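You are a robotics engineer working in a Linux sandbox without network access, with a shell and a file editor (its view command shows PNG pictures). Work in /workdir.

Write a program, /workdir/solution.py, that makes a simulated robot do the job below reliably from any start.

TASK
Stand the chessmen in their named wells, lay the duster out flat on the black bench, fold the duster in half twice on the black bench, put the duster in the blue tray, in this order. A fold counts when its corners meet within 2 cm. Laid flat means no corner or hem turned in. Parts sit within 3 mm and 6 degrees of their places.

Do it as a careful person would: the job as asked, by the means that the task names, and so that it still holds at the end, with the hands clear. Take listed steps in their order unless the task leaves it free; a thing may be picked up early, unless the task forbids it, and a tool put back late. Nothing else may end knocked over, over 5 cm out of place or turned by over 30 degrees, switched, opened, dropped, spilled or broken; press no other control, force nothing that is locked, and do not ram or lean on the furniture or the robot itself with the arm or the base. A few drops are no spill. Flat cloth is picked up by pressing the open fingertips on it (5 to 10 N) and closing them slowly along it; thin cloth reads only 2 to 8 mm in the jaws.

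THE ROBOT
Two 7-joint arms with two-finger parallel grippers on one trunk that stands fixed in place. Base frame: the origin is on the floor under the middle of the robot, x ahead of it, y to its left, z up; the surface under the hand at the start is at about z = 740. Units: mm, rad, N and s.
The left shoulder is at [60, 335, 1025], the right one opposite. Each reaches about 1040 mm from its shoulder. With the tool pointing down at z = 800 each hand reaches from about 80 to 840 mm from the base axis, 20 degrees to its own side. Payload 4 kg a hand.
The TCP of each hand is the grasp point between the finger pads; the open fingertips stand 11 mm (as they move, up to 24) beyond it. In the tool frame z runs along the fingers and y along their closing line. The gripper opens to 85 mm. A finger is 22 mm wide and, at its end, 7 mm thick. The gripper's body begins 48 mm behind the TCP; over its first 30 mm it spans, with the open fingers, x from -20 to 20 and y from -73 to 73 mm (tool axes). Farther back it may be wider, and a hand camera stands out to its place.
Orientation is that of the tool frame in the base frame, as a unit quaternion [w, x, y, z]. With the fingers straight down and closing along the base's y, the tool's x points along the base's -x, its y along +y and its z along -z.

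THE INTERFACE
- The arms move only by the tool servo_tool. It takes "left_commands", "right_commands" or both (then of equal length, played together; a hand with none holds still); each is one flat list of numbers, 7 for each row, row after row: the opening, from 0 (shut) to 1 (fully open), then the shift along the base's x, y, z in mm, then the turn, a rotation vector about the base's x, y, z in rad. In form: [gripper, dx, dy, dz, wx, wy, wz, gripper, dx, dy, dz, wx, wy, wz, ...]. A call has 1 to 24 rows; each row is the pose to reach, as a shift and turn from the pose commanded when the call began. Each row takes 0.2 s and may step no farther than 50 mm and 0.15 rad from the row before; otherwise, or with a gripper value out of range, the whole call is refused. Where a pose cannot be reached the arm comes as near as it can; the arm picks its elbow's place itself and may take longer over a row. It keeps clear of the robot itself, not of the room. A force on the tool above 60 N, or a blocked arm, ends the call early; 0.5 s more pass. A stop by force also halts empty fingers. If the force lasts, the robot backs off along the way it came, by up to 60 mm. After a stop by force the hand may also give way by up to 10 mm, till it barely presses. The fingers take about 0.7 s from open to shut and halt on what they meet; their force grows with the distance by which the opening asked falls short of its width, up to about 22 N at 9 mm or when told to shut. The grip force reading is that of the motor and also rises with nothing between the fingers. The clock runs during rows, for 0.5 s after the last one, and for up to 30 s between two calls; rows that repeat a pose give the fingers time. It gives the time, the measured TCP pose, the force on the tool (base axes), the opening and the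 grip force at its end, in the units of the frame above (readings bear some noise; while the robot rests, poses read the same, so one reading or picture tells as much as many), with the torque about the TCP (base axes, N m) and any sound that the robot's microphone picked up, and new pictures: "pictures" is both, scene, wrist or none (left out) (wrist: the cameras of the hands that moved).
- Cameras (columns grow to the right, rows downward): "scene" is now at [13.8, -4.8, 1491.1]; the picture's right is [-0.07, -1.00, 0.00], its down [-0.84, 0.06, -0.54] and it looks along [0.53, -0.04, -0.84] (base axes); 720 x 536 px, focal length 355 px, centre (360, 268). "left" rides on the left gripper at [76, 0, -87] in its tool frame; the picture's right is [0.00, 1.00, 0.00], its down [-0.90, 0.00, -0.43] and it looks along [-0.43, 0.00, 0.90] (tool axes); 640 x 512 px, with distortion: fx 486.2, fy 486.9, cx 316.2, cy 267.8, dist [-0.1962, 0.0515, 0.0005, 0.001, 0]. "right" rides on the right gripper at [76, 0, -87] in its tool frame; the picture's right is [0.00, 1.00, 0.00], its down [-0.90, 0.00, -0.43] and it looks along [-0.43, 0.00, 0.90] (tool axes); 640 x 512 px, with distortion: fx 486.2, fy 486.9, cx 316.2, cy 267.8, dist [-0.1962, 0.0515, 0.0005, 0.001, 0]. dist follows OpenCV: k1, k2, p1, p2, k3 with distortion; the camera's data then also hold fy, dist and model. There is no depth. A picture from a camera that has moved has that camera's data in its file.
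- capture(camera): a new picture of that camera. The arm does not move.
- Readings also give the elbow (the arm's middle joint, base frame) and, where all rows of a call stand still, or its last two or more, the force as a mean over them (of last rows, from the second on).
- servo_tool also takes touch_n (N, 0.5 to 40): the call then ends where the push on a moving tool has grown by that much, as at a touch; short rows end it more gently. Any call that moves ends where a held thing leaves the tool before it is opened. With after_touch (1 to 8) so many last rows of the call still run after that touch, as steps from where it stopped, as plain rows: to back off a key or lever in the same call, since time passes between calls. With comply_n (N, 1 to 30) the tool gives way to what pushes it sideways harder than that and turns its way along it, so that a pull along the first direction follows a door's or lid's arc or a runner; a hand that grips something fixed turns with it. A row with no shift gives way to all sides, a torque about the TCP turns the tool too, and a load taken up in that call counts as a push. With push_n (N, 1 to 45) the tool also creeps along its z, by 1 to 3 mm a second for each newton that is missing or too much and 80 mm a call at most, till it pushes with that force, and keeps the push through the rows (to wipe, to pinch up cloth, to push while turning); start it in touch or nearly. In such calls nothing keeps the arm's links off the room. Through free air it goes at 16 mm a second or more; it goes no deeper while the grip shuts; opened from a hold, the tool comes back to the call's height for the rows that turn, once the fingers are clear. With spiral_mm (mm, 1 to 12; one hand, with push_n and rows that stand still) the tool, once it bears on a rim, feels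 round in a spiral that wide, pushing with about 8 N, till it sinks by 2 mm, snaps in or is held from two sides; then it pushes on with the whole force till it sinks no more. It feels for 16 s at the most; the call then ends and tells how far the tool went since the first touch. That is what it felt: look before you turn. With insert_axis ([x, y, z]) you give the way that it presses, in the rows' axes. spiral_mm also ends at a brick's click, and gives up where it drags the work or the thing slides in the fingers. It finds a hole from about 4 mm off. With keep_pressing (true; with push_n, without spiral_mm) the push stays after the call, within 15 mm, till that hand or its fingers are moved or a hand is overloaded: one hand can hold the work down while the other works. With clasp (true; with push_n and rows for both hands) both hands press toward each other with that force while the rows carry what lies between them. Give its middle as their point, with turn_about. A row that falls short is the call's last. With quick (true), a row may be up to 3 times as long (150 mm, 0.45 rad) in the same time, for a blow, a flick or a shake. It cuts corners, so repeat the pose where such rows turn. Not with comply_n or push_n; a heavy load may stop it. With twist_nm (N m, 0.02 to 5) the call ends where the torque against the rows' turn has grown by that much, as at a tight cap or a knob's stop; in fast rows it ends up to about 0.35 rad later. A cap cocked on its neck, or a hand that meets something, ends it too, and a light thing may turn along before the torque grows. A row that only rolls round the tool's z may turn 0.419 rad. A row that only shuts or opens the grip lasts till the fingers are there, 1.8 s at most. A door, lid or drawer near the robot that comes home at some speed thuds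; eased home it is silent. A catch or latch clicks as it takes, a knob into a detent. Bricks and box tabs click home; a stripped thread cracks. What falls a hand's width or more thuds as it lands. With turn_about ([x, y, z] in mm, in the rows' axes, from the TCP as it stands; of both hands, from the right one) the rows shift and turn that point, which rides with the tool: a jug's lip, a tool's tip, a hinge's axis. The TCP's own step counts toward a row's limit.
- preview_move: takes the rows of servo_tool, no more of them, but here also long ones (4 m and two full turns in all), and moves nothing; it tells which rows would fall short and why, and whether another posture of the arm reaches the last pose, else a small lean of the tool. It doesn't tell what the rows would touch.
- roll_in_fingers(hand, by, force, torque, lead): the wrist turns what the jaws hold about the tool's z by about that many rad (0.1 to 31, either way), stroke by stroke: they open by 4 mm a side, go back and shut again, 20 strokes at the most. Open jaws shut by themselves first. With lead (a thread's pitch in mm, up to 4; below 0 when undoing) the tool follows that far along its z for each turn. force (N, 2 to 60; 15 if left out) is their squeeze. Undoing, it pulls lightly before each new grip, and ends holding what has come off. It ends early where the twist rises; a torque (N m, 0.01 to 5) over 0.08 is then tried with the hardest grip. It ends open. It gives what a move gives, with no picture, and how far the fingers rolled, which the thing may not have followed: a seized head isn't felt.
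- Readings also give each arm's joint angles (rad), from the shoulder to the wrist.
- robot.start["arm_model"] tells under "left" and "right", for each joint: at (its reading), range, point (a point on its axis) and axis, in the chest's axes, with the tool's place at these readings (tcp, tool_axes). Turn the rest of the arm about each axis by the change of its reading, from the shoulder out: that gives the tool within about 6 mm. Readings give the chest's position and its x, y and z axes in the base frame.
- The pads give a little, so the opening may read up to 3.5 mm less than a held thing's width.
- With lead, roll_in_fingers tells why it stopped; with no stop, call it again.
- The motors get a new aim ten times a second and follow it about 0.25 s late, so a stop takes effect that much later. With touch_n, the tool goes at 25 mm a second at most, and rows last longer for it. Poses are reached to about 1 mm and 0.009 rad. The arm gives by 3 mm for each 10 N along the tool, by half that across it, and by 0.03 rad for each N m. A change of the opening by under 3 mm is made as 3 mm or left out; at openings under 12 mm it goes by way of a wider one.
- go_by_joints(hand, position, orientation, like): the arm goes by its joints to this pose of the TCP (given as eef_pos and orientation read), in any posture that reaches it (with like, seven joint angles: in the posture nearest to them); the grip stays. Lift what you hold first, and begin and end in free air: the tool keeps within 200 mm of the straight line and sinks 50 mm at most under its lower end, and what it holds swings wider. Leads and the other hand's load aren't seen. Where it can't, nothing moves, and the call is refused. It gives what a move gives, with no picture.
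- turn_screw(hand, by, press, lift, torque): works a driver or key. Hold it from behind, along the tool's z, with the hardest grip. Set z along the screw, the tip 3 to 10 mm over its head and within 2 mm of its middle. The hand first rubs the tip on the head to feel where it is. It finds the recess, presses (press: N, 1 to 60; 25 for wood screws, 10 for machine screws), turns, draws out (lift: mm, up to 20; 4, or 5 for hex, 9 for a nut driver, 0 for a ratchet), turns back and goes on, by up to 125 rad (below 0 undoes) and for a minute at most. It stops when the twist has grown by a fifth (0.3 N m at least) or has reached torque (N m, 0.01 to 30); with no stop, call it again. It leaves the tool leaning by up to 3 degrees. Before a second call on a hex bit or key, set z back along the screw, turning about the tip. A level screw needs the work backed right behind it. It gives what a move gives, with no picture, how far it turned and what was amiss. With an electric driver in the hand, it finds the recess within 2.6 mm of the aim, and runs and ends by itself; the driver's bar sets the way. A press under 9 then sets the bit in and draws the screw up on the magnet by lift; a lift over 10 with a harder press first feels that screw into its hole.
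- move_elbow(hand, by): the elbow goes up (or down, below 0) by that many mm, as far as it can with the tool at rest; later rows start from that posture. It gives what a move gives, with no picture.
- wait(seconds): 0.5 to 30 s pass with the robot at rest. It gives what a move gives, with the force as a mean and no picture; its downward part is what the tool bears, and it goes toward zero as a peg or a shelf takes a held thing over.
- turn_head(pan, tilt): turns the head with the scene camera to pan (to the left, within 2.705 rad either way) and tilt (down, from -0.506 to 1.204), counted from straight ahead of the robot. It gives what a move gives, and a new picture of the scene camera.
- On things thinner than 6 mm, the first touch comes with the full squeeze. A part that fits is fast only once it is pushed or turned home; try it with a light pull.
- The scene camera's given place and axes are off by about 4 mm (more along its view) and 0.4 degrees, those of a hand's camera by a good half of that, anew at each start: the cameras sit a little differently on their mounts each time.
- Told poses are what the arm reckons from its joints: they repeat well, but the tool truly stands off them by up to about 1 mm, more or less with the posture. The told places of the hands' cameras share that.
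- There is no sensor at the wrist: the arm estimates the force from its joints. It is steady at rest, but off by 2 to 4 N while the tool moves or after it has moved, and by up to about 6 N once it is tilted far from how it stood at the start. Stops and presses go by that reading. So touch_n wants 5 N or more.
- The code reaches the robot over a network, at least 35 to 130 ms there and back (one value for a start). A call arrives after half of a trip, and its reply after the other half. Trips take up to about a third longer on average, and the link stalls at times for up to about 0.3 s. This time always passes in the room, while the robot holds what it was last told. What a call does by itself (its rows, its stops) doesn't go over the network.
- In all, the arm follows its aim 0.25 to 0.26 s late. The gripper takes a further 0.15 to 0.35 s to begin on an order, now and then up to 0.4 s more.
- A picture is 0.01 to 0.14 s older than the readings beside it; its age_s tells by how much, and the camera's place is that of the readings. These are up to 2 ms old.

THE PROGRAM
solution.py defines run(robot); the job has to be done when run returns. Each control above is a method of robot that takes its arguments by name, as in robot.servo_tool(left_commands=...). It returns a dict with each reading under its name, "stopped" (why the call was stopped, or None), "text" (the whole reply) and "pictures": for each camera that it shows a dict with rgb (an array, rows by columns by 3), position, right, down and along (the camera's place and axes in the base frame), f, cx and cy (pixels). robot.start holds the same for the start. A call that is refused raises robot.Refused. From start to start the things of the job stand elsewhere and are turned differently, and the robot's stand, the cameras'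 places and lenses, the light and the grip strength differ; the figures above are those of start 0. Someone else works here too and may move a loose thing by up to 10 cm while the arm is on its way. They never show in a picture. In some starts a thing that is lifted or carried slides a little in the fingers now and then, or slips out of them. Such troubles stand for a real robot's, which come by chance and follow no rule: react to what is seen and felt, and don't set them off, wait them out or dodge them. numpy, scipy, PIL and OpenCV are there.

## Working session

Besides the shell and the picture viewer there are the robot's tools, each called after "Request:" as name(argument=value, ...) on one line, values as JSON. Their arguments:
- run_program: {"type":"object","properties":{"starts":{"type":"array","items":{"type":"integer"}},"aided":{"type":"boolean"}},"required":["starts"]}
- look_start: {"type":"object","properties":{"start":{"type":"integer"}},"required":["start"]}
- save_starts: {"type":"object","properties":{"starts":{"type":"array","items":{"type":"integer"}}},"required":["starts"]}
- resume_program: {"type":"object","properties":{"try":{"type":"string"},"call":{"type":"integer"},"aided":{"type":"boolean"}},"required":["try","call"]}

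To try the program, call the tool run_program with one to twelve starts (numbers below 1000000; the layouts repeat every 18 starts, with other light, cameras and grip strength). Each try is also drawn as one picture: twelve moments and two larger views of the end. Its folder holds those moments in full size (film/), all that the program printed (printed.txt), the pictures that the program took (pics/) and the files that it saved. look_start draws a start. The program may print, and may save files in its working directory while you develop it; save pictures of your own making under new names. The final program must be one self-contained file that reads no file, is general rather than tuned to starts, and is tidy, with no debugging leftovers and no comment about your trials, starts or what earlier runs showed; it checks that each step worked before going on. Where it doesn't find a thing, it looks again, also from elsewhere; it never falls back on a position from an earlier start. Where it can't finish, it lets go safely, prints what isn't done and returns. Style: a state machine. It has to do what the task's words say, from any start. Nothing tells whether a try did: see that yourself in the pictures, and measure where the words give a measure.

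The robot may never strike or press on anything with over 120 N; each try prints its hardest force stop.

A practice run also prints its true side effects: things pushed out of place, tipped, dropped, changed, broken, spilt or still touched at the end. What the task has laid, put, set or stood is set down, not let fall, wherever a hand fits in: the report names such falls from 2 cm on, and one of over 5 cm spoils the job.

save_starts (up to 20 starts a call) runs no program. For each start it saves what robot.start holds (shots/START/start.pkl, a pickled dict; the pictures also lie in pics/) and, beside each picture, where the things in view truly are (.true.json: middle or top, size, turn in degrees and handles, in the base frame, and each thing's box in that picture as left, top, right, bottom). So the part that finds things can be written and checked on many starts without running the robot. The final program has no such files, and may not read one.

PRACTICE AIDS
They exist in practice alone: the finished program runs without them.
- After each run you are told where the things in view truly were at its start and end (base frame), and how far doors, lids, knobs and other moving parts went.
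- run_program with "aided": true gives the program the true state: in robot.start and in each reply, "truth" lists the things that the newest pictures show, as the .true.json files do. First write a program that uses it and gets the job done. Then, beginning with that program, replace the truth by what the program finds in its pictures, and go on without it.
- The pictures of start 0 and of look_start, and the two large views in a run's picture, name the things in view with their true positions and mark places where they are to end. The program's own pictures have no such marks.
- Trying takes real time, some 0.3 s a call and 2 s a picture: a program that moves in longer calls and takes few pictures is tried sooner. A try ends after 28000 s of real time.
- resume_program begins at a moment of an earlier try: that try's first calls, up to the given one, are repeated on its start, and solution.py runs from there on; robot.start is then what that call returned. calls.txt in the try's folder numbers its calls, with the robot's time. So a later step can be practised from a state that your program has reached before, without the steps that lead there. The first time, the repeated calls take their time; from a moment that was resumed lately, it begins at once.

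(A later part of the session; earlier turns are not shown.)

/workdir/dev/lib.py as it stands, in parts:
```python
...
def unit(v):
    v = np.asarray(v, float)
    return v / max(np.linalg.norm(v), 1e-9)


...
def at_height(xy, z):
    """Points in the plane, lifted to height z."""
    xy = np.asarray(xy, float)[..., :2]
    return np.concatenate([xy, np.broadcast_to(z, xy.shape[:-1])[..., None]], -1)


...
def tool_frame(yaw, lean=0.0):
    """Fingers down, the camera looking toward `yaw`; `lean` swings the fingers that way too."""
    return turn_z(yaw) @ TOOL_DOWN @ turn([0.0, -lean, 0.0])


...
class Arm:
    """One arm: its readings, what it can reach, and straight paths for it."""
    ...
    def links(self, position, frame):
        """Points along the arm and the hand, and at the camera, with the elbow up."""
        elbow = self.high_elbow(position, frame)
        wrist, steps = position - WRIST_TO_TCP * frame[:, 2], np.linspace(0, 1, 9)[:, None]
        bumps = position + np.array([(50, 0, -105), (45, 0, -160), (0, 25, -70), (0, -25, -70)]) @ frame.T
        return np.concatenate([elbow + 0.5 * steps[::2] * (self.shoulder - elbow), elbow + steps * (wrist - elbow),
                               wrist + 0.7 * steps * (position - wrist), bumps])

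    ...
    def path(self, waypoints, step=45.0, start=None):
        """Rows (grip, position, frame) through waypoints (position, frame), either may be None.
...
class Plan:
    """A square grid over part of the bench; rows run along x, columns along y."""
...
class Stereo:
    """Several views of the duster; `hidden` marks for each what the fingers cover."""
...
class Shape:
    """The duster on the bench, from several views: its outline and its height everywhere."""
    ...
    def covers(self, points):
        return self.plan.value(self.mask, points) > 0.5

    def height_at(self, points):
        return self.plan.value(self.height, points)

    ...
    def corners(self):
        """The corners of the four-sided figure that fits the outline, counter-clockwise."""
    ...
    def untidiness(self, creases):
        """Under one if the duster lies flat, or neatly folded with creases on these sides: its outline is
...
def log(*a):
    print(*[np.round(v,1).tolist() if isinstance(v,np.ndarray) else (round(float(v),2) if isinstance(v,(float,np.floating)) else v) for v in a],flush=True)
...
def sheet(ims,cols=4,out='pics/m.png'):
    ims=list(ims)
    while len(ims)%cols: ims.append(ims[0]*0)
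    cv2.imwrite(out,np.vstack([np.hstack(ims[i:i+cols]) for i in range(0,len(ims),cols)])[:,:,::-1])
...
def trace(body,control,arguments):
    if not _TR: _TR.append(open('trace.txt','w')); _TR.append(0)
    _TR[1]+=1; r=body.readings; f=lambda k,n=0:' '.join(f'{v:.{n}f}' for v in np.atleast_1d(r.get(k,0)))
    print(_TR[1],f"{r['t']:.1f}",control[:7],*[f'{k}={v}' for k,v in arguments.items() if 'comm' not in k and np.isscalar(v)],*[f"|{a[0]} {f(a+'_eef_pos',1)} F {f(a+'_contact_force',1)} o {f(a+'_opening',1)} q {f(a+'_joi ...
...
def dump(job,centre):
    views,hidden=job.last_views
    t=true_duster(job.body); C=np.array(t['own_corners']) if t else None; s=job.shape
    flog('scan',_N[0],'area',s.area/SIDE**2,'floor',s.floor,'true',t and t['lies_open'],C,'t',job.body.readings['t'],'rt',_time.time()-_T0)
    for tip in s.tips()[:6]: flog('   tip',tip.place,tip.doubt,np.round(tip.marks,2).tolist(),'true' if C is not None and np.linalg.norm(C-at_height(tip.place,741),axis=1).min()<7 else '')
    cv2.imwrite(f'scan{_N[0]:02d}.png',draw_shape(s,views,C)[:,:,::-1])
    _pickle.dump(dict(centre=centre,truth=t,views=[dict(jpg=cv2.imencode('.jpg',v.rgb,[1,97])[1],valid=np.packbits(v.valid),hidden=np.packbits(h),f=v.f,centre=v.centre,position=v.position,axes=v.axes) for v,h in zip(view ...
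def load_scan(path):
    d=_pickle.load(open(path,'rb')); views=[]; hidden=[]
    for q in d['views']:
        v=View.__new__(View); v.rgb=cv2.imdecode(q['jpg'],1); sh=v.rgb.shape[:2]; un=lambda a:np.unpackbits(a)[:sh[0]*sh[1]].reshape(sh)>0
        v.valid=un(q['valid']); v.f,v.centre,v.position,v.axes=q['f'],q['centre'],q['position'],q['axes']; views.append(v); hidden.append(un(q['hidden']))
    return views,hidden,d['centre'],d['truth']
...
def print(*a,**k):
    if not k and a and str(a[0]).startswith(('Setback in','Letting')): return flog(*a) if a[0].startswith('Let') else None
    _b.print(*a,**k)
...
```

```bash
cd /workdir; cat > dev/t_rise.py <<'E'
import sys,glob,types; sys.path.insert(0,'dev')
from lib import *
b=types.SimpleNamespace(readings={'left_opening':0,'right_opening':0}); L,R=Arm(b,'left'),Arm(b,'right')
rows=[]; tens=[]
for f in sorted(sum((glob.glob(f'runs/{r}_start*/trace.txt') for r in sys.argv[1].split(',')),[])):
    T=[l for l in open(f)]
    def get(l):
        p=l.split('|'); return [(np.array(q.split()[1:4],float),np.array(q.split()[5:8],float),float(q.split()[9])) for q in p[1:3]]
    for i,l in enumerate(T[:-3]):
        if 'push_n=7.0' in l and 'push_n' not in T[i+1] and 'push_n' not in T[i+2]:
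            a=get(T[i+1]); n=get(T[i+2])
            if max(a[0][2],a[1][2])<7 and max(a[0][0][2],a[1][0][2])<810 and n[0][0][2]>950:
                g=[]
                for z in (790,900,1000,1080):
                    P=[arm.links(at_height(q[0],z),tool_frame(0))[:-4] for arm,q in zip((L,R),a)]
                    g.append(np.linalg.norm(P[0][:,None]-P[1],axis=2).min())
                rows.append((min(g[:3]),f[5:-10],l.split()[0],np.round(g),a[0][0][:2],a[1][0][:2],n[0][0][2]))
        if 'push_n=5.0' in l and 'push_n' not in T[i+1]:
            a=get(T[i+1]); p=get(l)
            if max(p[0][0][2],p[1][0][2])<800:
                bar=unit(a[0][0]-a[1][0]); tens.append((round((a[1][1]-a[0][1])@bar/2,1),f[5:-10],l.split()[0]))
print(len(rows))
for r in sorted(rows,key=lambda r:r[0])[:22]: print(*r[1:])
print(len(tens),sorted(tens)[-10:],np.percentile([t[0] for t in tens],[1,50,90,99]))
E
python3 dev/t_rise.py 054,055,056,057,058,059,060,061; python3 dev/gaps.py 060 second_fold 2>&1 | tail -30; cat dev/gaps.py
```

```text
362
054_start12 364 [158. 119.  72.  47.] [ 352.2 -251.6] [ 582.2 -268.4] 1086.8
061_start34 292 [110.  92.  77.  76.] [ 504.9 -210.9] [ 657.8 -269.8] 1144.6
054_start0 644 [166. 125.  87.  72.] [ 364.  -222.5] [ 592.5 -262.9] 1088.2
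054_start16 336 [155. 131.  89.  66.] [ 309.3 -204.2] [ 563.6 -206.1] 1089.3
054_start8 252 [93. 89. 90. 90.] [ 576.1 -105.8] [ 451.7 -115.7] 1143.8
061_start30 327 [133. 112.  89.  78.] [ 314.5 -164.3] [ 463.3 -191.3] 973.6
061_start30 569 [156. 124.  92.  75.] [ 305.9 -151.7] [ 500.2 -146.3] 1143.9
061_start0 415 [117. 103.  93.  88.] [317.7 -80.6] [ 443.3 -105.9] 1143.8
061_start0 310 [140. 116.  93.  83.] [ 362.9 -136.2] [ 535.8 -161.3] 1144.4
061_start19 741 [171. 135.  95.  75.] [536.8 146.8] [303.2 159.6] 1089.0
054_start8 713 [109. 101.  97.  97.] [517.8 -59. ] [ 649.3 -111.5] 1144.4
054_start3 322 [121. 107.  97.  91.] [318.6 -56.6] [454.5 -73.7] 1144.1
054_start0 562 [158. 126.  97.  82.] [ 355.1 -194.2] [ 551.3 -237.5] 1144.1
061_start0 974 [134. 114. 100.  95.] [302.8  -8.3] [469.8  10.8] 1088.6
061_start30 464 [144. 123. 101.  90.] [ 298.9 -167.2] [ 453.5 -209. ] 987.0
054_start15 322 [116. 108. 101. 100.] [529.3 -22.2] [386.8 -38.5] 1143.3
061_start0 723 [122. 108. 102. 102.] [580.6 -32.5] [403.1 -30.8] 1145.3
061_start0 752 [141. 122. 105. 101.] [345.9 -34.8] [526.8 -39.6] 1143.5
054_start10 826 [127. 114. 106. 106.] [353.9  46. ] [511.4  40.2] 1143.7
061_start8 817 [117. 107. 106. 107.] [586.2 -99.7] [405.1 -87.8] 1089.5
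054_start6 637 [167. 133. 107. 106.] [336.1 -69.2] [591.7 -53.9] 1089.4
060_start0 675 [136. 122. 107. 101.] [319.6 -60.6] [473.9 -85.8] 1143.9
369 [(np.float64(1.4), '054_start12', '284'), (np.float64(1.4), '060_start16', '461'), (np.float64(1.4), '060_start2', '620'), (np.float64(1.4), '061_start40', '484'), (np.float64(1.4), '061_start8', '1005'), (np.float64(1.6), '054_start10', '784'), (np.float64(1.6), '054_start5', '592'), (np.float64(1.9), '054_start10', '835'), (np.float64(2.2), '054_start10', '747'), (np.float64(3.6), '061_start0', '638')] [-1.8 -0.1  0.8  1.6]
start0 scan 10 [483.8, -113.6] -12 0.2 4 gap 21 [[2, 2, 1], [18, -3, 1], [-2, 2, 1], [-3, -2, 2]] [0.64, 0.13, 0.34, 0.59, 0.25, 1.01, -0.09] [143.9, 145.0, 151.3, 146.5]
start1 scan 16 [522.5, 44.0] 0 0.2 1 gap 11 [[8, 1, 1], [-2, -2, 1], [-2, 1, 1], [2, -1, 3]] [0.31, 0.16, 0.15, 0.13, 0.43, 0.6, -0.05] [144.9, 143.3, 148.9, 147.4]
start2 scan 23 [516.5, 30.0] 0 0.2 -1 gap 9 [[2, 0, 4], [4, 0, 1], [-4, -4, 1], [-2, 2, 1]] [0.63, 0.25, 0.27, 0.39, 0.48, 0.76, -0.05] [145.2, 141.5, 146.8, 151.2]
start3 scan 16 [500.5, -53.0] 0 0.2 0 gap 16 [[-3, 0, 1], [-1, -4, 4], [1, 10, 5], [13, 0, 1]] [0.73, 0.23, 0.51, 0.59, 0.3, 0.6, -0.12] [146.7, 141.8, 147.7, 152.0]
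start6 scan 11 [468.5, -38.0] 0 0.2 14 gap 15 [[8, -2, 2], [0, 2, 4], [-4, 4, 2], [0, -2, 2]] [0.65, 0.22, 0.31, 0.53, 0.39, 0.54, -0.14] [151.4, 145.5, 142.1, 149.5]
start8 scan 16 [568.5, -46.0] 0 0.2 16 gap 122 [[0, 19, 1], [70, -68, 1], [-40, -16, 1], [0, 16, 1]] [2.32, 0.71, 3.57, 5.16, 1.34, 1.88, -0.09] [160.1, 143.9, 132.4, 163.9]
start8 scan 27 [568.5, -46.0] 0 0.2 17 gap 26 [[15, 2, 1], [-7, -11, 1], [-4, 0, 7], [4, 0, 4]] [0.46, 0.36, 0.78, 0.96, 0.39, 1.92, 0.15] [139.4, 142.7, 149.9, 146.1]
start11 scan 7 [570.5, -40.0] 0 0.2 15 gap 19 [[-3, -2, 1], [-2, 0, 1], [2, 6, 6], [16, 0, 1]] [0.36, 0.2, 0.22, 0.3, 0.47, 0.77, 0.01] [142.4, 143.6, 149.2, 147.4]
start12 scan 9 [414.5, -66.0] 0 0.2 3 gap 14 [[0, 0, 7], [11, 2, 1], [-2, -2, 2], [0, 0, 3]] [0.03, 0.21, 0.36, 0.5, 0.27, 0.62, 0.05] [146.6, 142.3, 145.4, 146.7]
start13 scan 10 [518.5, -54.0] 0 0.2 -1 gap 13 [[-1, 0, 1], [10, 0, 1], [1, -3, 8], [-1, 0, 7]] [0.3, 0.2, 0.18, 0.3, 0.4, 0.54, 0.01] [148.7, 146.6, 142.6, 144.2]
start14 scan 12 [480.5, -40.0] 0 0.2 0 gap 10 [[1, 2, 8], [7, 0, 1], [-2, -2, 2], [-1, 0, 7]] [0.52, 0.18, 0.25, 0.34, 0.39, 0.58, -0.03] [145.3, 142.9, 145.4, 150.4]
start16 scan 16 [522.5, -31.0] 0 0.2 -15 gap 21 [[0, -1, 2], [-2, 3, 1], [0, 1, 1], [20, -1, 2]] [0.18, 0.06, 0.26, 0.24, 0.4, 0.99, -0.07] [147.4, 147.8, 145.3, 145.7]
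start17 scan 9 [500.5, -25.0] 0 0.2 -1 gap 17 [[0, 0, 1], [0, 0, 2], [-1, -2, 6], [15, 0, 1]] [0.42, 0.09, 0.31, 0.35, 0.23, 0.64, -0.11] [149.6, 146.7, 144.7, 146.0]
import re,sys,glob,json,numpy as np
want=sys.argv[2] if len(sys.argv)>2 else 'second_fold'
for f in sorted(glob.glob(f'runs/{sys.argv[1]}_start*/log.txt'),key=lambda f:int(f.split('start')[1].split('/')[0])):
    L=open(f).read().splitlines(); st=None; hang=''
    for i,l in enumerate(L):
        w=l.split()
        if not w: continue
        if w[0]=='STATE' and w[1]!='examine': st=w[1]
        if w[0]=='hang': hang=' '.join(w[4:])
        if w[0]=='scan' and w[1]!='by' and st==want:
            C=np.array(json.loads(re.search(r'\[\[.*\]\]',l).group())); D=np.linalg.norm(C[:,None]-C,axis=2)
            u=[x for x in L[i:i+12] if 'untidy' in x][:1]
            ref=np.append(np.median(C[:,:2],0),740) if want!='first_fold' else np.array([0,0,740])
            print(f[9:-8],'scan',w[1],hang,'gap',round(D.max() if want!='first_fold' else np.sort(D,1)[:,1].max()),(C-ref).round().astype(int).tolist(),u and u[0][11:]); st=None
```

```bash
cd /workdir; python3 dev/gaps.py 061 second_fold | cut -c1-230; echo; python3 dev/gaps.py 061 square_up | cut -c1-230; echo;  python3 dev/gaps.py 061 put_in_tray | cut -c1-230;  python3 dev/gaps.py 060 put_in_tray | cut -c1-230; echo; python3 dev/gaps.py 061 first_fold | cut -c1-250
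```

```text
start8 scan 11 [568.5, -46.0] 0 0.2 -3 gap 12 [[8, 0, 1], [0, 0, 2], [0, 2, 3], [-2, -6, 5]] [0.15, 0.07, 0.33, 0.39, 0.18, 0.78, -0.04] [145.9, 145.0, 145.5, 147.6]
start8 scan 23 [568.5, -46.0] 0 0.2 16 gap 35 [[-10, -16, 1], [0, 16, 1], [0, 18, 4], [8, -16, 0]] [4.22, 0.34, 1.53, 1.46, 1.62, 2.26, -0.43] [139.7, 149.5, 151.5, 178.1]
start8 scan 37 [568.5, -46.0] 0 0.2 16 gap 30 [[4, -24, 1], [0, -2, 1], [0, 2, 1], [0, 6, 3]] [-0.01, 0.25, 0.55, 0.33, 0.34, 1.35, 0.15] [146.4, 141.5, 145.2, 144.3]
start19 scan 13 [512.5, 44.0] 0 0.2 2 gap 13 [[4, 4, 1], [4, -3, 8], [-8, -2, 2], [-4, 2, 1]] [0.38, 0.25, 0.31, 0.51, 0.27, 0.8, -0.13] [148.7, 141.4, 148.4, 149.3]
start19 scan 28 [512.5, 44.0] 0 0.2 3 gap 20 [[1, 2, 9], [-3, -8, 2], [-1, 0, 1], [15, 0, 1]] [0.12, 0.2, 0.19, 0.3, 0.24, 1.48, 0.12] [142.4, 142.5, 147.4, 145.5]
start23 scan 10 [526.5, -40.0] 0 0.2 0 gap 18 [[10, -6, 1], [2, 0, 4], [-6, 2, 2], [-2, 0, 1]] [1.06, 0.24, 0.89, 1.43, 0.45, 1.12, -0.1] [154.4, 146.9, 141.7, 144.8]
start33 scan 11 [526.5, -40.0] 0 0.2 -1 gap 15 [[0, 1, 2], [-4, 2, 1], [0, -2, 1], [10, -1, 1]] [0.35, 0.14, 0.35, 0.53, 0.41, 0.91, -0.14] [149.1, 149.1, 146.0, 143.8]
start34 scan 9 [524.5, -38.0] 0 0.2 14 gap 8 [[-1, 5, 1], [-2, -1, 1], [1, -2, 4], [2, 1, 1]] [0.81, 0.21, 0.37, 0.62, 0.32, 0.54, -0.19] [152.6, 147.6, 142.4, 147.6]
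start40 scan 13 [486.5, -47.0] 0 0.2 1 gap 57 [[-40, -28, 1], [-2, 1, 1], [2, 3, 2], [10, -1, 1]] [5.06, 0.29, 4.2, 5.9, 1.42, 1.56, -0.65] [140.7, 143.1, 184.4, 156.6]
start40 scan 33 [486.5, -47.0] 0 0.2 6 gap 20 [[0, 2, 3], [-4, 0, 2], [0, 0, 1], [16, 0, 1]] [0.63, 0.24, 0.3, 0.44, 0.38, 1.56, -0.03] [141.7, 146.4, 151.2, 145.1]
start42 scan 9 [470.5, -38.0] 0 0.2 16 gap 15 [[11, -4, 1], [2, 0, 4], [-4, 0, 1], [-2, 2, 1]] [0.81, 0.07, 0.85, 0.97, 0.33, 1.07, -0.35] [152.6, 151.9, 145.1, 147.9]
start42 scan 30 [470.5, -38.0] 0 0.2 17 gap 46 [[22, -9, 1], [20, 12, 4], [-20, -6, 10], [-21, 6, 7]] [1.37, 0.2, 1.19, 0.63, 0.25, 2.34, -0.18] [142.4, 156.8, 145.6, 148.4]
start43 scan 26 [516.5, -40.0] 0 0.2 0 gap 19 [[16, 1, 1], [2, 1, 4], [-2, -2, 3], [-4, -1, 2]] [0.55, 0.03, 0.38, 0.58, 0.32, 0.87, -0.16] [147.1, 150.6, 145.8, 146.3]
start45 scan 10 [530.5, -5.0] 0 0.2 2 gap 17 [[0, 1, 1], [-5, -3, 1], [0, 2, 4], [12, -1, 1]] [0.67, 0.28, 0.55, 0.91, 0.43, 1.32, -0.01] [140.9, 143.7, 151.5, 147.4]
start46 scan 12 [550.5, -5.0] 0 0.2 0 gap 15 [[11, 1, 1], [-2, 0, 1], [-4, 0, 3], [2, 0, 9]] [0.58, 0.05, 0.3, 0.21, 0.31, 0.41, -0.23] [149.1, 145.5, 150.8, 146.4]
start46 scan 25 [550.5, -5.0] 0 0.2 6 gap 24 [[-2, 0, 1], [20, 0, 1], [2, 0, 2], [-2, -4, 1]] [0.54, 0.07, 0.23, 0.32, 0.33, 1.28, -0.19] [145.1, 146.4, 150.6, 148.4]

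start8 scan 12 [568.5, -74.0] 0 0.2 7 gap 12 [[3, 0, 1], [0, 0, 2], [0, 4, 2], [-5, -8, 5]] [0.44, 0.04, 0.55, 0.84, 0.07, 1.29, -0.13] [145.9, 147.0, 145.7, 149.8]
start8 scan 13 [568.5, -24.0] 0 0 3 gap 33 [[2, 0, 1], [-2, 0, 2], [-2, 2, 2], [22, -20, 5]] [0.4, 0.2, 0.37, 0.52, 0.19, 2.63, -0.12] [149.5, 147.0, 142.5, 149.3]
start19 scan 14 [512.5, 66.0] 0 0 7 gap 20 [[3, 5, 1], [3, -7, 17], [-9, -3, 2], [-3, 3, 1]] [0.85, 0.16, 0.6, 0.96, 0.34, 1.08, -0.15] [152.9, 147.5, 143.3, 145.3]
start19 scan 15 [512.5, 66.0] 0 0 0 gap 21 [[4, 6, 1], [4, -8, 17], [-8, -3, 2], [-4, 3, 1]] [0.88, 0.13, 0.51, 0.88, 0.41, 1.11, -0.16] [148.2, 144.0, 144.5, 153.1]
start19 scan 16 [512.5, 66.0] 0 0 1 gap 21 [[4, 6, 1], [3, -8, 17], [-8, -3, 2], [-3, 3, 1]] [0.94, 0.1, 0.59, 0.96, 0.41, 1.13, -0.2] [148.5, 144.4, 144.8, 153.6]
start19 scan 17 [512.5, 66.0] 0 0 0 gap 19 [[3, 3, 1], [4, -8, 17], [-5, 0, 2], [-3, 0, 1]] [0.28, 0.18, 0.36, 0.48, 0.27, 1.15, -0.03] [148.0, 144.5, 142.9, 148.6]
start19 scan 29 [512.5, 66.0] 0 0 10 gap 10 [[-2, 2, 8], [-2, -6, 2], [2, 4, 2], [2, -2, 1]] [-0.09, 0.14, 0.35, 0.27, 0.16, 2.05, 0.07] [143.7, 145.8, 144.5, 145.7]
start23 scan 11 [526.5, -62.0] 0 0.2 -11 gap 8 [[3, -5, 1], [0, 1, 4], [0, 2, 2], [-1, -1, 1]] [0.6, 0.15, 0.4, 0.6, 0.23, 0.88, -0.09] [151.0, 143.5, 143.6, 148.2]
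start33 scan 12 [526.5, -62.0] 0 0.2 -9 gap 7 [[-1, 0, 3], [-2, 0, 2], [1, -6, 2], [1, 0, 1]] [0.29, 0.07, 0.2, 0.31, 0.15, 0.54, -0.11] [148.6, 145.0, 146.3, 146.6]
start34 scan 10 [524.5, -60.0] 0 0.2 -7 gap 9 [[0, 4, 2], [-2, -2, 2], [1, -5, 4], [0, 2, 1]] [1.06, 0.18, 0.38, 0.66, 0.4, 0.58, -0.23] [154.4, 148.6, 142.9, 145.6]
start34 scan 11 [524.5, -60.0] 0 0.2 -4 gap 5 [[2, 1, 2], [-2, -1, 2], [0, -3, 4], [0, 1, 1]] [0.67, 0.14, 0.37, 0.57, 0.18, 0.71, -0.12] [151.5, 146.1, 143.8, 145.8]
start40 scan 34 [486.5, -25.0] 0 0.2 9 gap 35 [[-1, 2, 5], [-3, -2, 5], [1, 2, 1], [2, -33, 1]] [0.13, 0.11, 0.24, 0.37, 0.23, 1.23, -0.02] [145.4, 144.4, 146.1, 147.5]
start40 scan 35 [486.5, -25.0] 0 0.2 5 gap 9 [[0, 2, 7], [-2, -2, 7], [2, 2, 2], [0, -4, 1]] [0.19, 0.11, 0.36, 0.54, 0.19, 1.99, -0.08] [146.7, 144.3, 147.9, 147.5]
start43 scan 27 [516.5, -12.0] 0 0.2 -11 gap 8 [[3, 5, 1], [0, 0, 5], [0, -1, 4], [-3, 0, 4]] [0.6, 0.23, 0.51, 0.76, 0.25, 0.63, -0.09] [151.0, 146.5, 141.9, 147.0]
start45 scan 11 [530.5, 17.0] 0 0 7 gap 8 [[2, 3, 2], [-2, -1, 2], [-2, 1, 3], [2, -5, 1]] [0.6, 0.24, 0.35, 0.51, 0.26, 0.53, -0.07] [151.0, 145.3, 141.6, 147.1]
start46 scan 13 [550.5, 17.0] 0 0.2 7 gap 46 [[14, 4, 1], [-2, 2, 1], [-4, -2, 5], [2, -40, 9]] [0.47, 0.69, 1.02, 0.71, 0.44, 3.2, 0.63] [140.3, 137.9, 132.7, 150.1]

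start23 scan 12 [544.6, -401.4] 0 0.1 -1 gap 14 [[5, -6, 5], [-5, 4, 8], [1, 0, 6], [-1, 0, 5]] [0.11, 0.17, 0.67, 1.08, 0.32, 0.99, 0.06] [147.3, 143.0, 143.9, 147.0]
start23 scan 13 [544.6, -401.4] 0 0.1 -1 gap 12 [[6, -6, 5], [-2, 2, 8], [0, 0, 6], [0, 0, 5]] [0.12, 0.13, 0.6, 0.93, 0.16, 0.99, 0.04] [147.4, 144.0, 143.8, 146.4]
start33 scan 13 [545.5, -352.2] 0 0.1 -3 gap 5 [[0, 0, 7], [-1, 0, 6], [0, -4, 6], [2, 1, 5]] [0.18, 0.08, 0.2, 0.23, 0.14, 0.52, -0.03] [147.8, 144.8, 145.9, 145.2]
start34 scan 12 [544.1, -501.4] 0 0.1 -1 gap 7 [[2, 3, 6], [-1, -2, 6], [-2, -3, 8], [1, 2, 5]] [0.72, 0.21, 0.26, 0.4, 0.37, 0.82, 0.01] [151.9, 144.8, 142.3, 143.9]
start43 scan 28 [544.2, -451.8] 0 0.1 -2 gap 8 [[5, 3, 5], [0, -2, 9], [0, -1, 7], [-3, 1, 7]] [0.63, 0.29, 0.45, 0.67, 0.32, 0.86, 0.0] [151.2, 144.3, 140.6, 146.6]
start45 scan 12 [545.2, -308.1] 0 0.1 1 gap 8 [[2, 2, 6], [-2, 0, 6], [-2, 0, 7], [2, -6, 5]] [0.57, 0.21, 0.38, 0.59, 0.31, 0.55, -0.02] [150.8, 143.6, 142.4, 146.7]
start1 scan 17 [491.0, -257.0] 0 0.5 6 gap 14 [[7, 4, 5], [1, -2, 5], [-1, 2, 6], [-1, -8, 7]] [0.44, 0.17, 0.29, 0.46, 0.21, 1.15, -0.05] [147.2, 143.8, 143.2, 149.8]
start2 scan 24 [489.8, -262.5] -1 0.5 8 gap 4 [[0, 0, 8], [2, -2, 5], [0, 0, 5], [-2, 0, 6]] [0.08, 0.16, 0.33, 0.44, 0.17, 0.52, 0.03] [146.2, 143.2, 144.5, 147.1]
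start3 scan 17 [489.5, -360.0] 0 0.5 10 gap 10 [[-2, 0, 5], [2, -2, 8], [-2, 6, 9], [2, 0, 5]] [0.65, 0.24, 0.32, 0.31, 0.25, 0.57, 0.01] [144.8, 141.6, 144.8, 151.4]
start6 scan 12 [490.6, -453.1] 0 0.5 -9 gap 9 [[6, -4, 6], [0, 2, 8], [0, 2, 7], [0, -2, 6]] [0.25, 0.22, 0.16, 0.26, 0.27, 0.44, 0.01] [148.2, 143.4, 142.2, 148.4]
start11 scan 8 [591.6, -307.5] 0 0.5 12 gap 11 [[-2, 0, 6], [-3, -2, 6], [2, 6, 11], [3, 0, 5]] [0.39, 0.19, 0.39, 0.61, 0.24, 0.52, 0.03] [142.8, 143.2, 145.9, 149.5]
start12 scan 10 [491.2, -408.5] 0 0.5 7 gap 8 [[0, 0, 12], [4, 0, 5], [0, 1, 6], [0, -1, 6]] [0.12, 0.12, 0.31, 0.55, 0.12, 0.61, 0.04] [147.4, 145.4, 144.4, 144.1]
start13 scan 11 [540.3, -352.7] 0 0.5 -11 gap 10 [[-2, -2, 5], [2, 2, 5], [2, -1, 14], [-2, 1, 14]] [0.36, 0.12, 0.18, 0.33, 0.22, 0.4, -0.16] [149.2, 144.1, 147.0, 148.1]
start14 scan 13 [491.5, -307.8] 0 0.5 7 gap 9 [[0, 3, 12], [2, -2, 5], [0, 2, 6], [-2, -2, 10]] [0.28, 0.14, 0.27, 0.45, 0.16, 0.61, 0.04] [148.6, 144.6, 143.6, 144.1]
start16 scan 17 [541.8, -501.7] 0 0.3 -8 gap 8 [[-2, -2, 7], [-1, 2, 6], [1, -4, 6], [2, 4, 5]] [0.38, 0.17, 0.37, 0.62, 0.26, 0.81, 0.0] [149.3, 145.7, 143.0, 144.7]
start17 scan 10 [489.9, -402.9] 0 0.5 -9 gap 8 [[2, -6, 6], [-2, 2, 6], [-2, -2, 10], [2, 2, 5]] [0.87, 0.19, 0.46, 0.75, 0.37, 0.38, -0.09] [153.1, 144.0, 142.6, 146.4]

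start8 scan 10 [518.0, -174.5] -90 0.5 0 gap 11 [[658, -50, 3], [659, -49, 1], [365, -53, 1], [361, -63, 2]] [0.25, 0.19, 0.53, 0.69, 0.39, 0.57, -0.14] [147.8, 296.1, 144.4, 295.7]
start8 scan 22 [538.7, -153.8] -105 0.3 75 gap 7 [[719, -70, 3], [435, 8, 1], [430, 12, 3], [717, -68, 4]] [0.47, 0.07, 0.28, 0.36, 0.28, 0.43, -0.25] [292.4, 147.2, 298.6, 145.7]
start8 scan 36 [538.7, -153.8] -105 0.3 75 gap 9 [[720, -69, 3], [717, -72, 2], [439, 4, 1], [434, 11, 4]] [0.32, 0.16, 0.27, 0.27, 0.27, 0.53, -0.05] [291.5, 144.7, 296.8, 146.1]
start19 scan 10 [462.0, -34.5] -90 0.5 2 gap 38 [[307, 94, 5], [328, 92, 1], [623, 74, 1], [602, 105, 7]] [1.07, 0.19, 1.79, 1.67, 0.25, 0.87, -0.37] [144.4, 301.1, 145.1, 305.9]
start19 scan 12 [462.0, -34.5] -90 0.5 -1 gap 12 [[612, 94, 4], [323, 91, 8], [314, 94, 1], [611, 93, 1]] [0.36, 0.23, 0.23, 0.27, 0.28, 0.41, -0.21] [297.3, 146.9, 295.4, 143.9]
start19 scan 27 [462.0, -34.5] -90 0.5 2 gap 9 [[319, 95, 7], [323, 91, 1], [620, 81, 1], [611, 82, 1]] [0.52, 0.09, 0.69, 0.6, 0.3, 0.63, -0.27] [296.3, 145.5, 299.3, 147.1]
start23 scan 9 [476.0, 38.5] 90 0.5 1 gap 7 [[624, -92, 3], [332, -92, 2], [328, -86, 1], [620, -90, 2]] [0.27, -0.05, 0.38, 0.5, 0.02, 0.47, -0.35] [147.0, 295.7, 147.1, 296.3]
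start33 scan 10 [476.0, 38.5] 90 0.5 0 gap 1 [[328, -89, 1], [327, -88, 1], [623, -91, 1], [623, -92, 1]] [0.22, 0.09, 0.27, 0.27, 0.21, 0.37, -0.22] [145.5, 294.2, 147.1, 295.6]
start34 scan 8 [501.3, -36.1] 75 0.5 75 gap 7 [[615, -191, 1], [330, -123, 1], [329, -122, 2], [614, -198, 1]] [0.21, 0.1, 0.2, 0.29, 0.11, 0.28, -0.23] [295.2, 145.4, 295.5, 147.1]
start40 scan 12 [471.0, -125.5] -90 0.1 -1 gap 6 [[624, -2, 4], [330, 1, 1], [328, 0, 1], [621, 3, 5]] [0.38, 0.15, 0.51, 0.65, 0.27, 0.39, -0.28] [297.6, 144.8, 296.2, 147.2]
start40 scan 32 [471.0, -125.5] -90 0.1 0 gap 7 [[334, 5, 1], [333, 2, 1], [624, -23, 1], [629, -25, 5]] [0.32, 0.33, 0.6, 0.62, 0.3, 0.38, -0.06] [294.5, 142.8, 296.8, 147.4]
start42 scan 8 [463.5, -27.0] 75 0.5 73 gap 5 [[575, -190, 1], [290, -115, 2], [286, -112, 1], [572, -189, 1]] [0.41, 0.01, 0.32, 0.43, 0.13, 0.5, -0.38] [297.4, 147.5, 297.9, 146.4]
start42 scan 18 [463.5, -27.0] 75 0.5 74 gap 11 [[578, -190, 1], [291, -116, 3], [283, -108, 1], [569, -188, 1]] [1.2, -0.03, 0.82, 0.98, 0.44, 0.33, -0.58] [307.4, 147.8, 295.0, 146.8]
start42 scan 29 [463.5, -27.0] 75 0.5 73 gap 21 [[576, -193, 1], [306, -110, 2], [286, -107, 7], [572, -191, 1]] [0.84, 0.48, 0.6, 0.64, 0.39, 0.97, -0.25] [303.0, 148.2, 298.0, 141.3]
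start43 scan 25 [466.0, 38.5] 90 0.5 0 gap 7 [[610, -88, 2], [322, -91, 2], [324, -88, 1], [617, -90, 1]] [0.33, -0.03, 0.35, 0.37, 0.16, 0.41, -0.33] [295.0, 146.9, 297.0, 147.2]
start45 scan 9 [480.0, -55.5] -90 0.5 1 gap 7 [[633, 62, 1], [338, 75, 1], [334, 75, 2], [628, 57, 2]] [0.49, 0.12, 0.73, 0.71, 0.17, 0.82, -0.26] [294.4, 145.2, 298.9, 148.4]
start46 scan 11 [500.0, -83.5] -90 0.3 0 gap 8 [[646, 43, 1], [647, 43, 1], [350, 43, 1], [355, 46, 7]] [0.34, -0.07, 0.31, 0.45, 0.06, 0.33, -0.38] [297.0, 147.3, 295.7, 147.4]
start46 scan 24 [500.0, -83.5] -90 0.3 0 gap 6 [[660, 18, 1], [654, 18, 3], [360, 47, 1], [363, 45, 1]] [0.6, 0.1, 0.68, 0.59, 0.32, 0.61, -0.27] [296.6, 145.4, 300.2, 146.7]
```

```bash
cd /workdir; cat > dev/t_u.py <<'E'
import sys,glob,json,pickle,os,re; sys.path.insert(0,'dev')
from lib import *
import lib; lib.flog=lambda *a:None
cache='dev/u_cache.pkl'; D=pickle.load(open(cache,'rb')) if os.path.exists(cache) else {}
for f in sorted(sum((glob.glob(f'runs/{r}_start*/log.txt') for r in sys.argv[1].split(',')),[])):
    if not os.path.exists(f[:-7]+'states.txt'): continue
    S=[json.loads(l) for l in open(f[:-7]+'states.txt')]; k=-1; prev=None
    for l in open(f):
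        w=l.split()
        if not w: continue
        if w[0]=='STATE':
            k+=1
            if w[1]!='examine': prev=w[1]
        if w[0]=='scan' and w[1]!='by': n=int(w[1])
        if w[0]=='untidy' and w[1]=='2' and prev!='find_duster':
            key=f'{f[5:-8]}:{n}'
            if key not in D:
                v,h,c,t=load_scan(f[:-7]+f'scan{n:02d}.pkl'); s=Shape(Stereo(v,h),c)
                D[key]=(prev,s.__dict__|{'plan':s.plan.__dict__},np.array(S[k]['creases']),np.array(t['own_corners']))
pickle.dump(D,open(cache,'wb')); print(len(D))
E
time python3 dev/t_u.py 058,059,060,061; cat > dev/t_u2.py <<'E'
import sys,pickle; sys.path.insert(0,'dev')
from lib import *
import lib; lib.flog=lambda *a:None
D=pickle.load(open('dev/u_cache.pkl','rb')); ims=[]
for key,(prev,d,creases,C) in sorted(D.items(),key=lambda kv:(kv[1][0],np.linalg.norm(kv[1][3][:,None]-kv[1][3],axis=2).max())):
    s=Shape.__new__(Shape); s.__dict__.update(d); s.plan=Plan.__new__(Plan); s.plan.__dict__.update(d['plan'])
    gap=np.linalg.norm(C[:,None]-C,axis=2).max(); c=s.corners(); core=ndimage.binary_erosion(s.mask,iterations=4)
    dist=[(c@side).max()-s.plan.points@side for side in creases]; low=np.percentile(s.height[core&(dist[0]>40)&(dist[1]>40)],10)
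    H=lambda m:np.percentile(s.height[core&m],99.5)-low
    print(f'{key:18}{prev:12} gap {gap:3.0f} u {s.untidiness(list(creases)):.2f} H40 {H((dist[0]>40)&(dist[1]>40)):4.1f} H60 {H((dist[0]>60)&(dist[1]>40)):4.1f} H70 {H((dist[0]>70)&(dist[1]>40)):4.1f} corner {H((dist[0]>100)&(dist[1]>100)):4.1f} crease1 {H((dist[0]<60)&(dist[1]>40)):4.1f} crease2 {H(dist[1]<40):4.1f} mean {np.mean(s.height[core&(dist[0]>40)&(dist[1]>40)]):4.1f} low {low:4.1f}')
    p=Plan((-95,-95),(95,95),1.); P=s.centre+p.points[...,:1]*creases[1]+p.points[...,1:]*creases[0]
    im=cv2.applyColorMap(np.clip((s.height_at(P)-low+2)/22*255,0,255).astype(np.uint8),cv2.COLORMAP_TURBO)[...,::-1]*s.covers(P)[...,None]; im=im[::-1].astype(np.uint8).copy()
    for q in C: cv2.circle(im,(int((q[:2]-s.centre)@creases[0]+95),int(94-(q[:2]-s.centre)@creases[1])),3,(255,255,255),1)
    cv2.putText(im,f'{key[1:3]}_{key[9:]} {prev[:3]} {gap:.0f}',(2,12),0,.45,(255,255,255),1); ims.append(im)
sheet(ims,9)
E
python3 dev/t_u2.py
```

```text
61
060_start2:24     put_in_tray  gap   4 u 0.51 H40  5.3 H60  5.3 H70  5.3 corner  5.5 crease1  6.0 crease2 10.6 mean  7.4 low  5.8
061_start33:13    put_in_tray  gap   5 u 0.50 H40  5.3 H60  5.0 H70  5.1 corner  5.1 crease1  7.5 crease2 10.4 mean  7.4 low  5.8
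061_start34:12    put_in_tray  gap   7 u 0.82 H40  8.6 H60  4.6 H70  4.6 corner  4.0 crease1 13.2 crease2 12.8 mean  6.1 low  4.6
060_start12:10    put_in_tray  gap   8 u 0.60 H40  6.3 H60  6.4 H70  6.4 corner  6.5 crease1  2.2 crease2 11.5 mean  7.0 low  5.3
060_start17:10    put_in_tray  gap   8 u 0.86 H40  4.0 H60  3.6 H70  3.7 corner  3.5 crease1  5.4 crease2 13.9 mean  5.4 low  4.2
061_start45:12    put_in_tray  gap   8 u 0.57 H40  6.0 H60  4.8 H70  4.8 corner  4.0 crease1  8.8 crease2 13.6 mean  5.0 low  3.5
060_start16:17    put_in_tray  gap   8 u 0.83 H40  8.7 H60  7.5 H70  7.5 corner  4.8 crease1  9.9 crease2 12.1 mean  7.5 low  5.3
061_start43:28    put_in_tray  gap   8 u 0.85 H40  8.9 H60  6.2 H70  6.2 corner  6.2 crease1  9.4 crease2 14.3 mean  6.8 low  4.8
060_start6:12     put_in_tray  gap   9 u 0.45 H40  4.7 H60  4.2 H70  3.6 corner  3.7 crease1  6.6 crease2 10.9 mean  7.1 low  5.7
060_start14:13    put_in_tray  gap   9 u 0.61 H40  6.5 H60  5.6 H70  5.6 corner  5.7 crease1  9.0 crease2 12.0 mean  7.0 low  5.1
060_start13:11    put_in_tray  gap  10 u 0.39 H40  4.0 H60  3.8 H70  3.7 corner  3.9 crease1  7.3 crease2  8.3 mean  4.3 low  3.2
060_start3:17     put_in_tray  gap  10 u 0.66 H40  6.1 H60  4.0 H70  3.9 corner  3.6 crease1  9.2 crease2 11.7 mean  6.7 low  5.2
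060_start11:8     put_in_tray  gap  11 u 0.60 H40  5.5 H60  4.5 H70  4.5 corner  4.0 crease1  9.4 crease2 10.9 mean  7.1 low  5.6
061_start23:13    put_in_tray  gap  12 u 0.97 H40 10.2 H60  9.8 H70  6.9 corner  6.3 crease1 10.7 crease2 12.7 mean  7.5 low  4.8
060_start1:17     put_in_tray  gap  14 u 1.15 H40 12.1 H60 12.0 H70  8.8 corner  3.7 crease1 12.1 crease2 12.8 mean  9.8 low  7.0
061_start23:12    put_in_tray  gap  14 u 1.06 H40 10.5 H60  7.1 H70  6.8 corner  6.8 crease1 10.6 crease2 12.8 mean  7.8 low  5.3
061_start34:9     second_fold  gap   8 u 0.84 H40  5.7 H60  3.4 H70  3.4 corner  3.3 crease1  6.3 crease2 10.5 mean  1.3 low -0.0
060_start2:23     second_fold  gap   9 u 0.76 H40  8.0 H60  8.1 H70  8.1 corner  8.3 crease1  4.8 crease2 12.6 mean  2.5 low  0.2
060_start14:12    second_fold  gap  10 u 0.63 H40  6.6 H60  5.3 H70  5.1 corner  5.3 crease1  8.4 crease2 13.2 mean  5.1 low  3.5
060_start1:16     second_fold  gap  11 u 0.60 H40  6.3 H60  6.3 H70  6.3 corner  5.7 crease1  7.0 crease2 14.5 mean  2.4 low  0.1
061_start8:11     second_fold  gap  12 u 0.79 H40  8.3 H60  5.4 H70  4.6 corner  3.9 crease1 16.7 crease2 12.0 mean  4.7 low  2.3
060_start13:10    second_fold  gap  13 u 0.55 H40  5.7 H60  5.7 H70  4.4 corner  4.4 crease1  5.9 crease2 12.1 mean  1.7 low  0.4
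061_start19:13    second_fold  gap  13 u 0.78 H40  8.2 H60  8.2 H70  8.3 corner  8.6 crease1  6.3 crease2  9.0 mean  4.4 low  2.5
060_start12:9     second_fold  gap  14 u 0.61 H40  6.4 H60  6.5 H70  6.5 corner  6.8 crease1  3.2 crease2 13.7 mean  5.4 low  3.5
060_start6:11     second_fold  gap  15 u 0.70 H40  6.0 H60  6.1 H70  6.1 corner  6.4 crease1  5.9 crease2 14.6 mean  2.4 low  0.7
061_start46:12    second_fold  gap  15 u 0.61 H40  4.1 H60  4.1 H70  4.1 corner  4.3 crease1  5.2 crease2  9.4 mean  1.3 low -0.1
061_start33:11    second_fold  gap  15 u 0.91 H40  9.6 H60  5.8 H70  5.1 corner  5.0 crease1  9.7 crease2 13.6 mean  2.0 low  0.3
061_start42:9     second_fold  gap  15 u 1.14 H40 12.0 H60 12.1 H70 12.2 corner 12.5 crease1 10.0 crease2 13.4 mean  1.9 low -0.0
060_start3:16     second_fold  gap  16 u 0.76 H40  6.2 H60  5.9 H70  5.1 corner  3.7 crease1 12.0 crease2 16.5 mean  1.6 low -0.0
060_start17:9     second_fold  gap  17 u 0.64 H40  6.7 H60  6.9 H70  6.2 corner  3.8 crease1  5.4 crease2 15.7 mean  4.2 low  2.6
061_start45:10    second_fold  gap  17 u 1.28 H40 13.5 H60  6.4 H70  4.0 corner  3.6 crease1 19.7 crease2 16.1 mean  1.8 low -0.4
061_start23:10    second_fold  gap  18 u 1.42 H40 12.0 H60  9.6 H70  7.3 corner  7.3 crease1 12.6 crease2 15.7 mean  1.9 low -0.1
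061_start43:26    second_fold  gap  19 u 0.87 H40  9.1 H60  9.2 H70  9.2 corner  9.3 crease1  8.6 crease2 13.1 mean  2.3 low -0.2
060_start11:7     second_fold  gap  19 u 0.76 H40  8.0 H60  7.7 H70  6.1 corner  4.2 crease1  7.8 crease2 13.4 mean  2.1 low  0.0
061_start19:28    second_fold  gap  20 u 1.51 H40 15.8 H60  9.0 H70  6.8 corner  6.7 crease1 19.4 crease2 13.7 mean  6.4 low  3.3
061_start40:33    second_fold  gap  20 u 1.57 H40 16.5 H60  9.8 H70  8.4 corner  5.7 crease1 19.4 crease2 13.7 mean  6.1 low  2.7
060_start0:10     second_fold  gap  21 u 1.01 H40 10.6 H60  6.9 H70  6.8 corner  4.0 crease1 17.2 crease2 15.0 mean  2.1 low  0.1
060_start16:16    second_fold  gap  21 u 1.01 H40 10.6 H60  8.4 H70  8.0 corner  6.3 crease1 10.8 crease2 15.9 mean  2.6 low -0.0
061_start46:25    second_fold  gap  24 u 1.28 H40 13.5 H60 10.3 H70  7.5 corner  5.7 crease1 15.5 crease2 14.3 mean  2.7 low  0.2
060_start8:27     second_fold  gap  26 u 1.93 H40 20.3 H60 17.4 H70 14.4 corner 10.3 crease1 20.8 crease2 11.1 mean 12.0 low  5.6
061_start8:37     second_fold  gap  30 u 1.36 H40 14.3 H60 14.1 H70 13.3 corner 10.9 crease1 14.4 crease2 12.8 mean 12.1 low  5.1
061_start8:23     second_fold  gap  35 u 4.23 H40 24.0 H60 23.3 H70 21.6 corner  3.6 crease1 23.9 crease2 26.7 mean  6.0 low  1.9
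061_start42:30    second_fold  gap  46 u 2.35 H40 24.6 H60 24.9 H70 25.1 corner 13.3 crease1 21.5 crease2 29.4 mean 10.1 low  2.9
061_start40:13    second_fold  gap  57 u 5.89 H40 16.1 H60 45.4 H70 45.5 corner  4.5 crease1 16.4 crease2 18.1 mean  2.7 low  0.4
060_start8:16     second_fold  gap 122 u 5.17 H40 19.9 H60 19.9 H70 20.0 corner 11.2 crease1 13.9 crease2 21.7 mean 11.7 low  4.6
061_start34:11    square_up    gap   5 u 0.71 H40  7.5 H60  4.0 H70  3.9 corner  4.2 crease1 10.9 crease2 12.5 mean  1.6 low -0.0
061_start33:12    square_up    gap   7 u 0.55 H40  5.8 H60  5.3 H70  5.3 corner  5.2 crease1  6.3 crease2 11.5 mean  2.0 low  0.6
061_start23:11    square_up    gap   8 u 0.85 H40  9.0 H60  7.5 H70  5.6 corner  5.7 crease1  9.5 crease2 11.2 mean  1.9 low  0.1
061_start45:11    square_up    gap   8 u 0.61 H40  5.8 H60  3.8 H70  3.8 corner  3.8 crease1  7.4 crease2 13.0 mean  1.1 low -0.4
061_start43:27    square_up    gap   8 u 0.77 H40  6.6 H60  6.5 H70  6.6 corner  6.6 crease1  7.1 crease2 12.6 mean  2.4 low  0.3
061_start40:35    square_up    gap   9 u 1.99 H40 20.9 H60 19.6 H70 15.5 corner  7.4 crease1 21.5 crease2 10.8 mean  5.8 low  2.5
061_start34:10    square_up    gap   9 u 1.11 H40  6.2 H60  3.6 H70  3.6 corner  3.5 crease1  9.0 crease2 12.5 mean  1.1 low -0.2
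061_start19:29    square_up    gap  10 u 2.07 H40 21.7 H60 14.2 H70 10.5 corner  6.5 crease1 22.9 crease2 11.8 mean  5.4 low  2.3
061_start8:12     square_up    gap  12 u 1.32 H40 13.8 H60  6.8 H70  5.0 corner  4.3 crease1 16.8 crease2 11.9 mean  2.5 low -0.1
061_start19:17    square_up    gap  19 u 1.14 H40 11.9 H60 12.1 H70 12.2 corner 12.5 crease1  6.6 crease2 12.3 mean  4.0 low  2.1
061_start19:14    square_up    gap  20 u 1.08 H40 11.3 H60 11.5 H70 11.5 corner 11.8 crease1  5.5 crease2 13.0 mean  4.2 low  2.2
061_start19:15    square_up    gap  21 u 1.11 H40 11.7 H60 11.8 H70 11.8 corner 12.0 crease1  5.8 crease2 13.7 mean  4.4 low  2.3
061_start19:16    square_up    gap  21 u 1.10 H40 11.6 H60 11.7 H70 11.8 corner 12.2 crease1  6.0 crease2 12.9 mean  2.1 low  0.0
061_start8:13     square_up    gap  33 u 2.63 H40 27.6 H60 27.5 H70 26.4 corner  4.4 crease1 27.6 crease2 15.0 mean  9.0 low  0.2
061_start40:34    square_up    gap  35 u 1.25 H40 13.2 H60 13.2 H70 13.2 corner 11.6 crease1 12.2 crease2 10.5 mean 11.6 low  5.4
061_start46:13    square_up    gap  46 u 3.23 H40 33.9 H60 33.3 H70 30.8 corner  5.6 crease1 34.3 crease2 28.5 mean 10.5 low  0.5
real	1m49.511s
user	1m37.269s
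sys	0m2.385s
```

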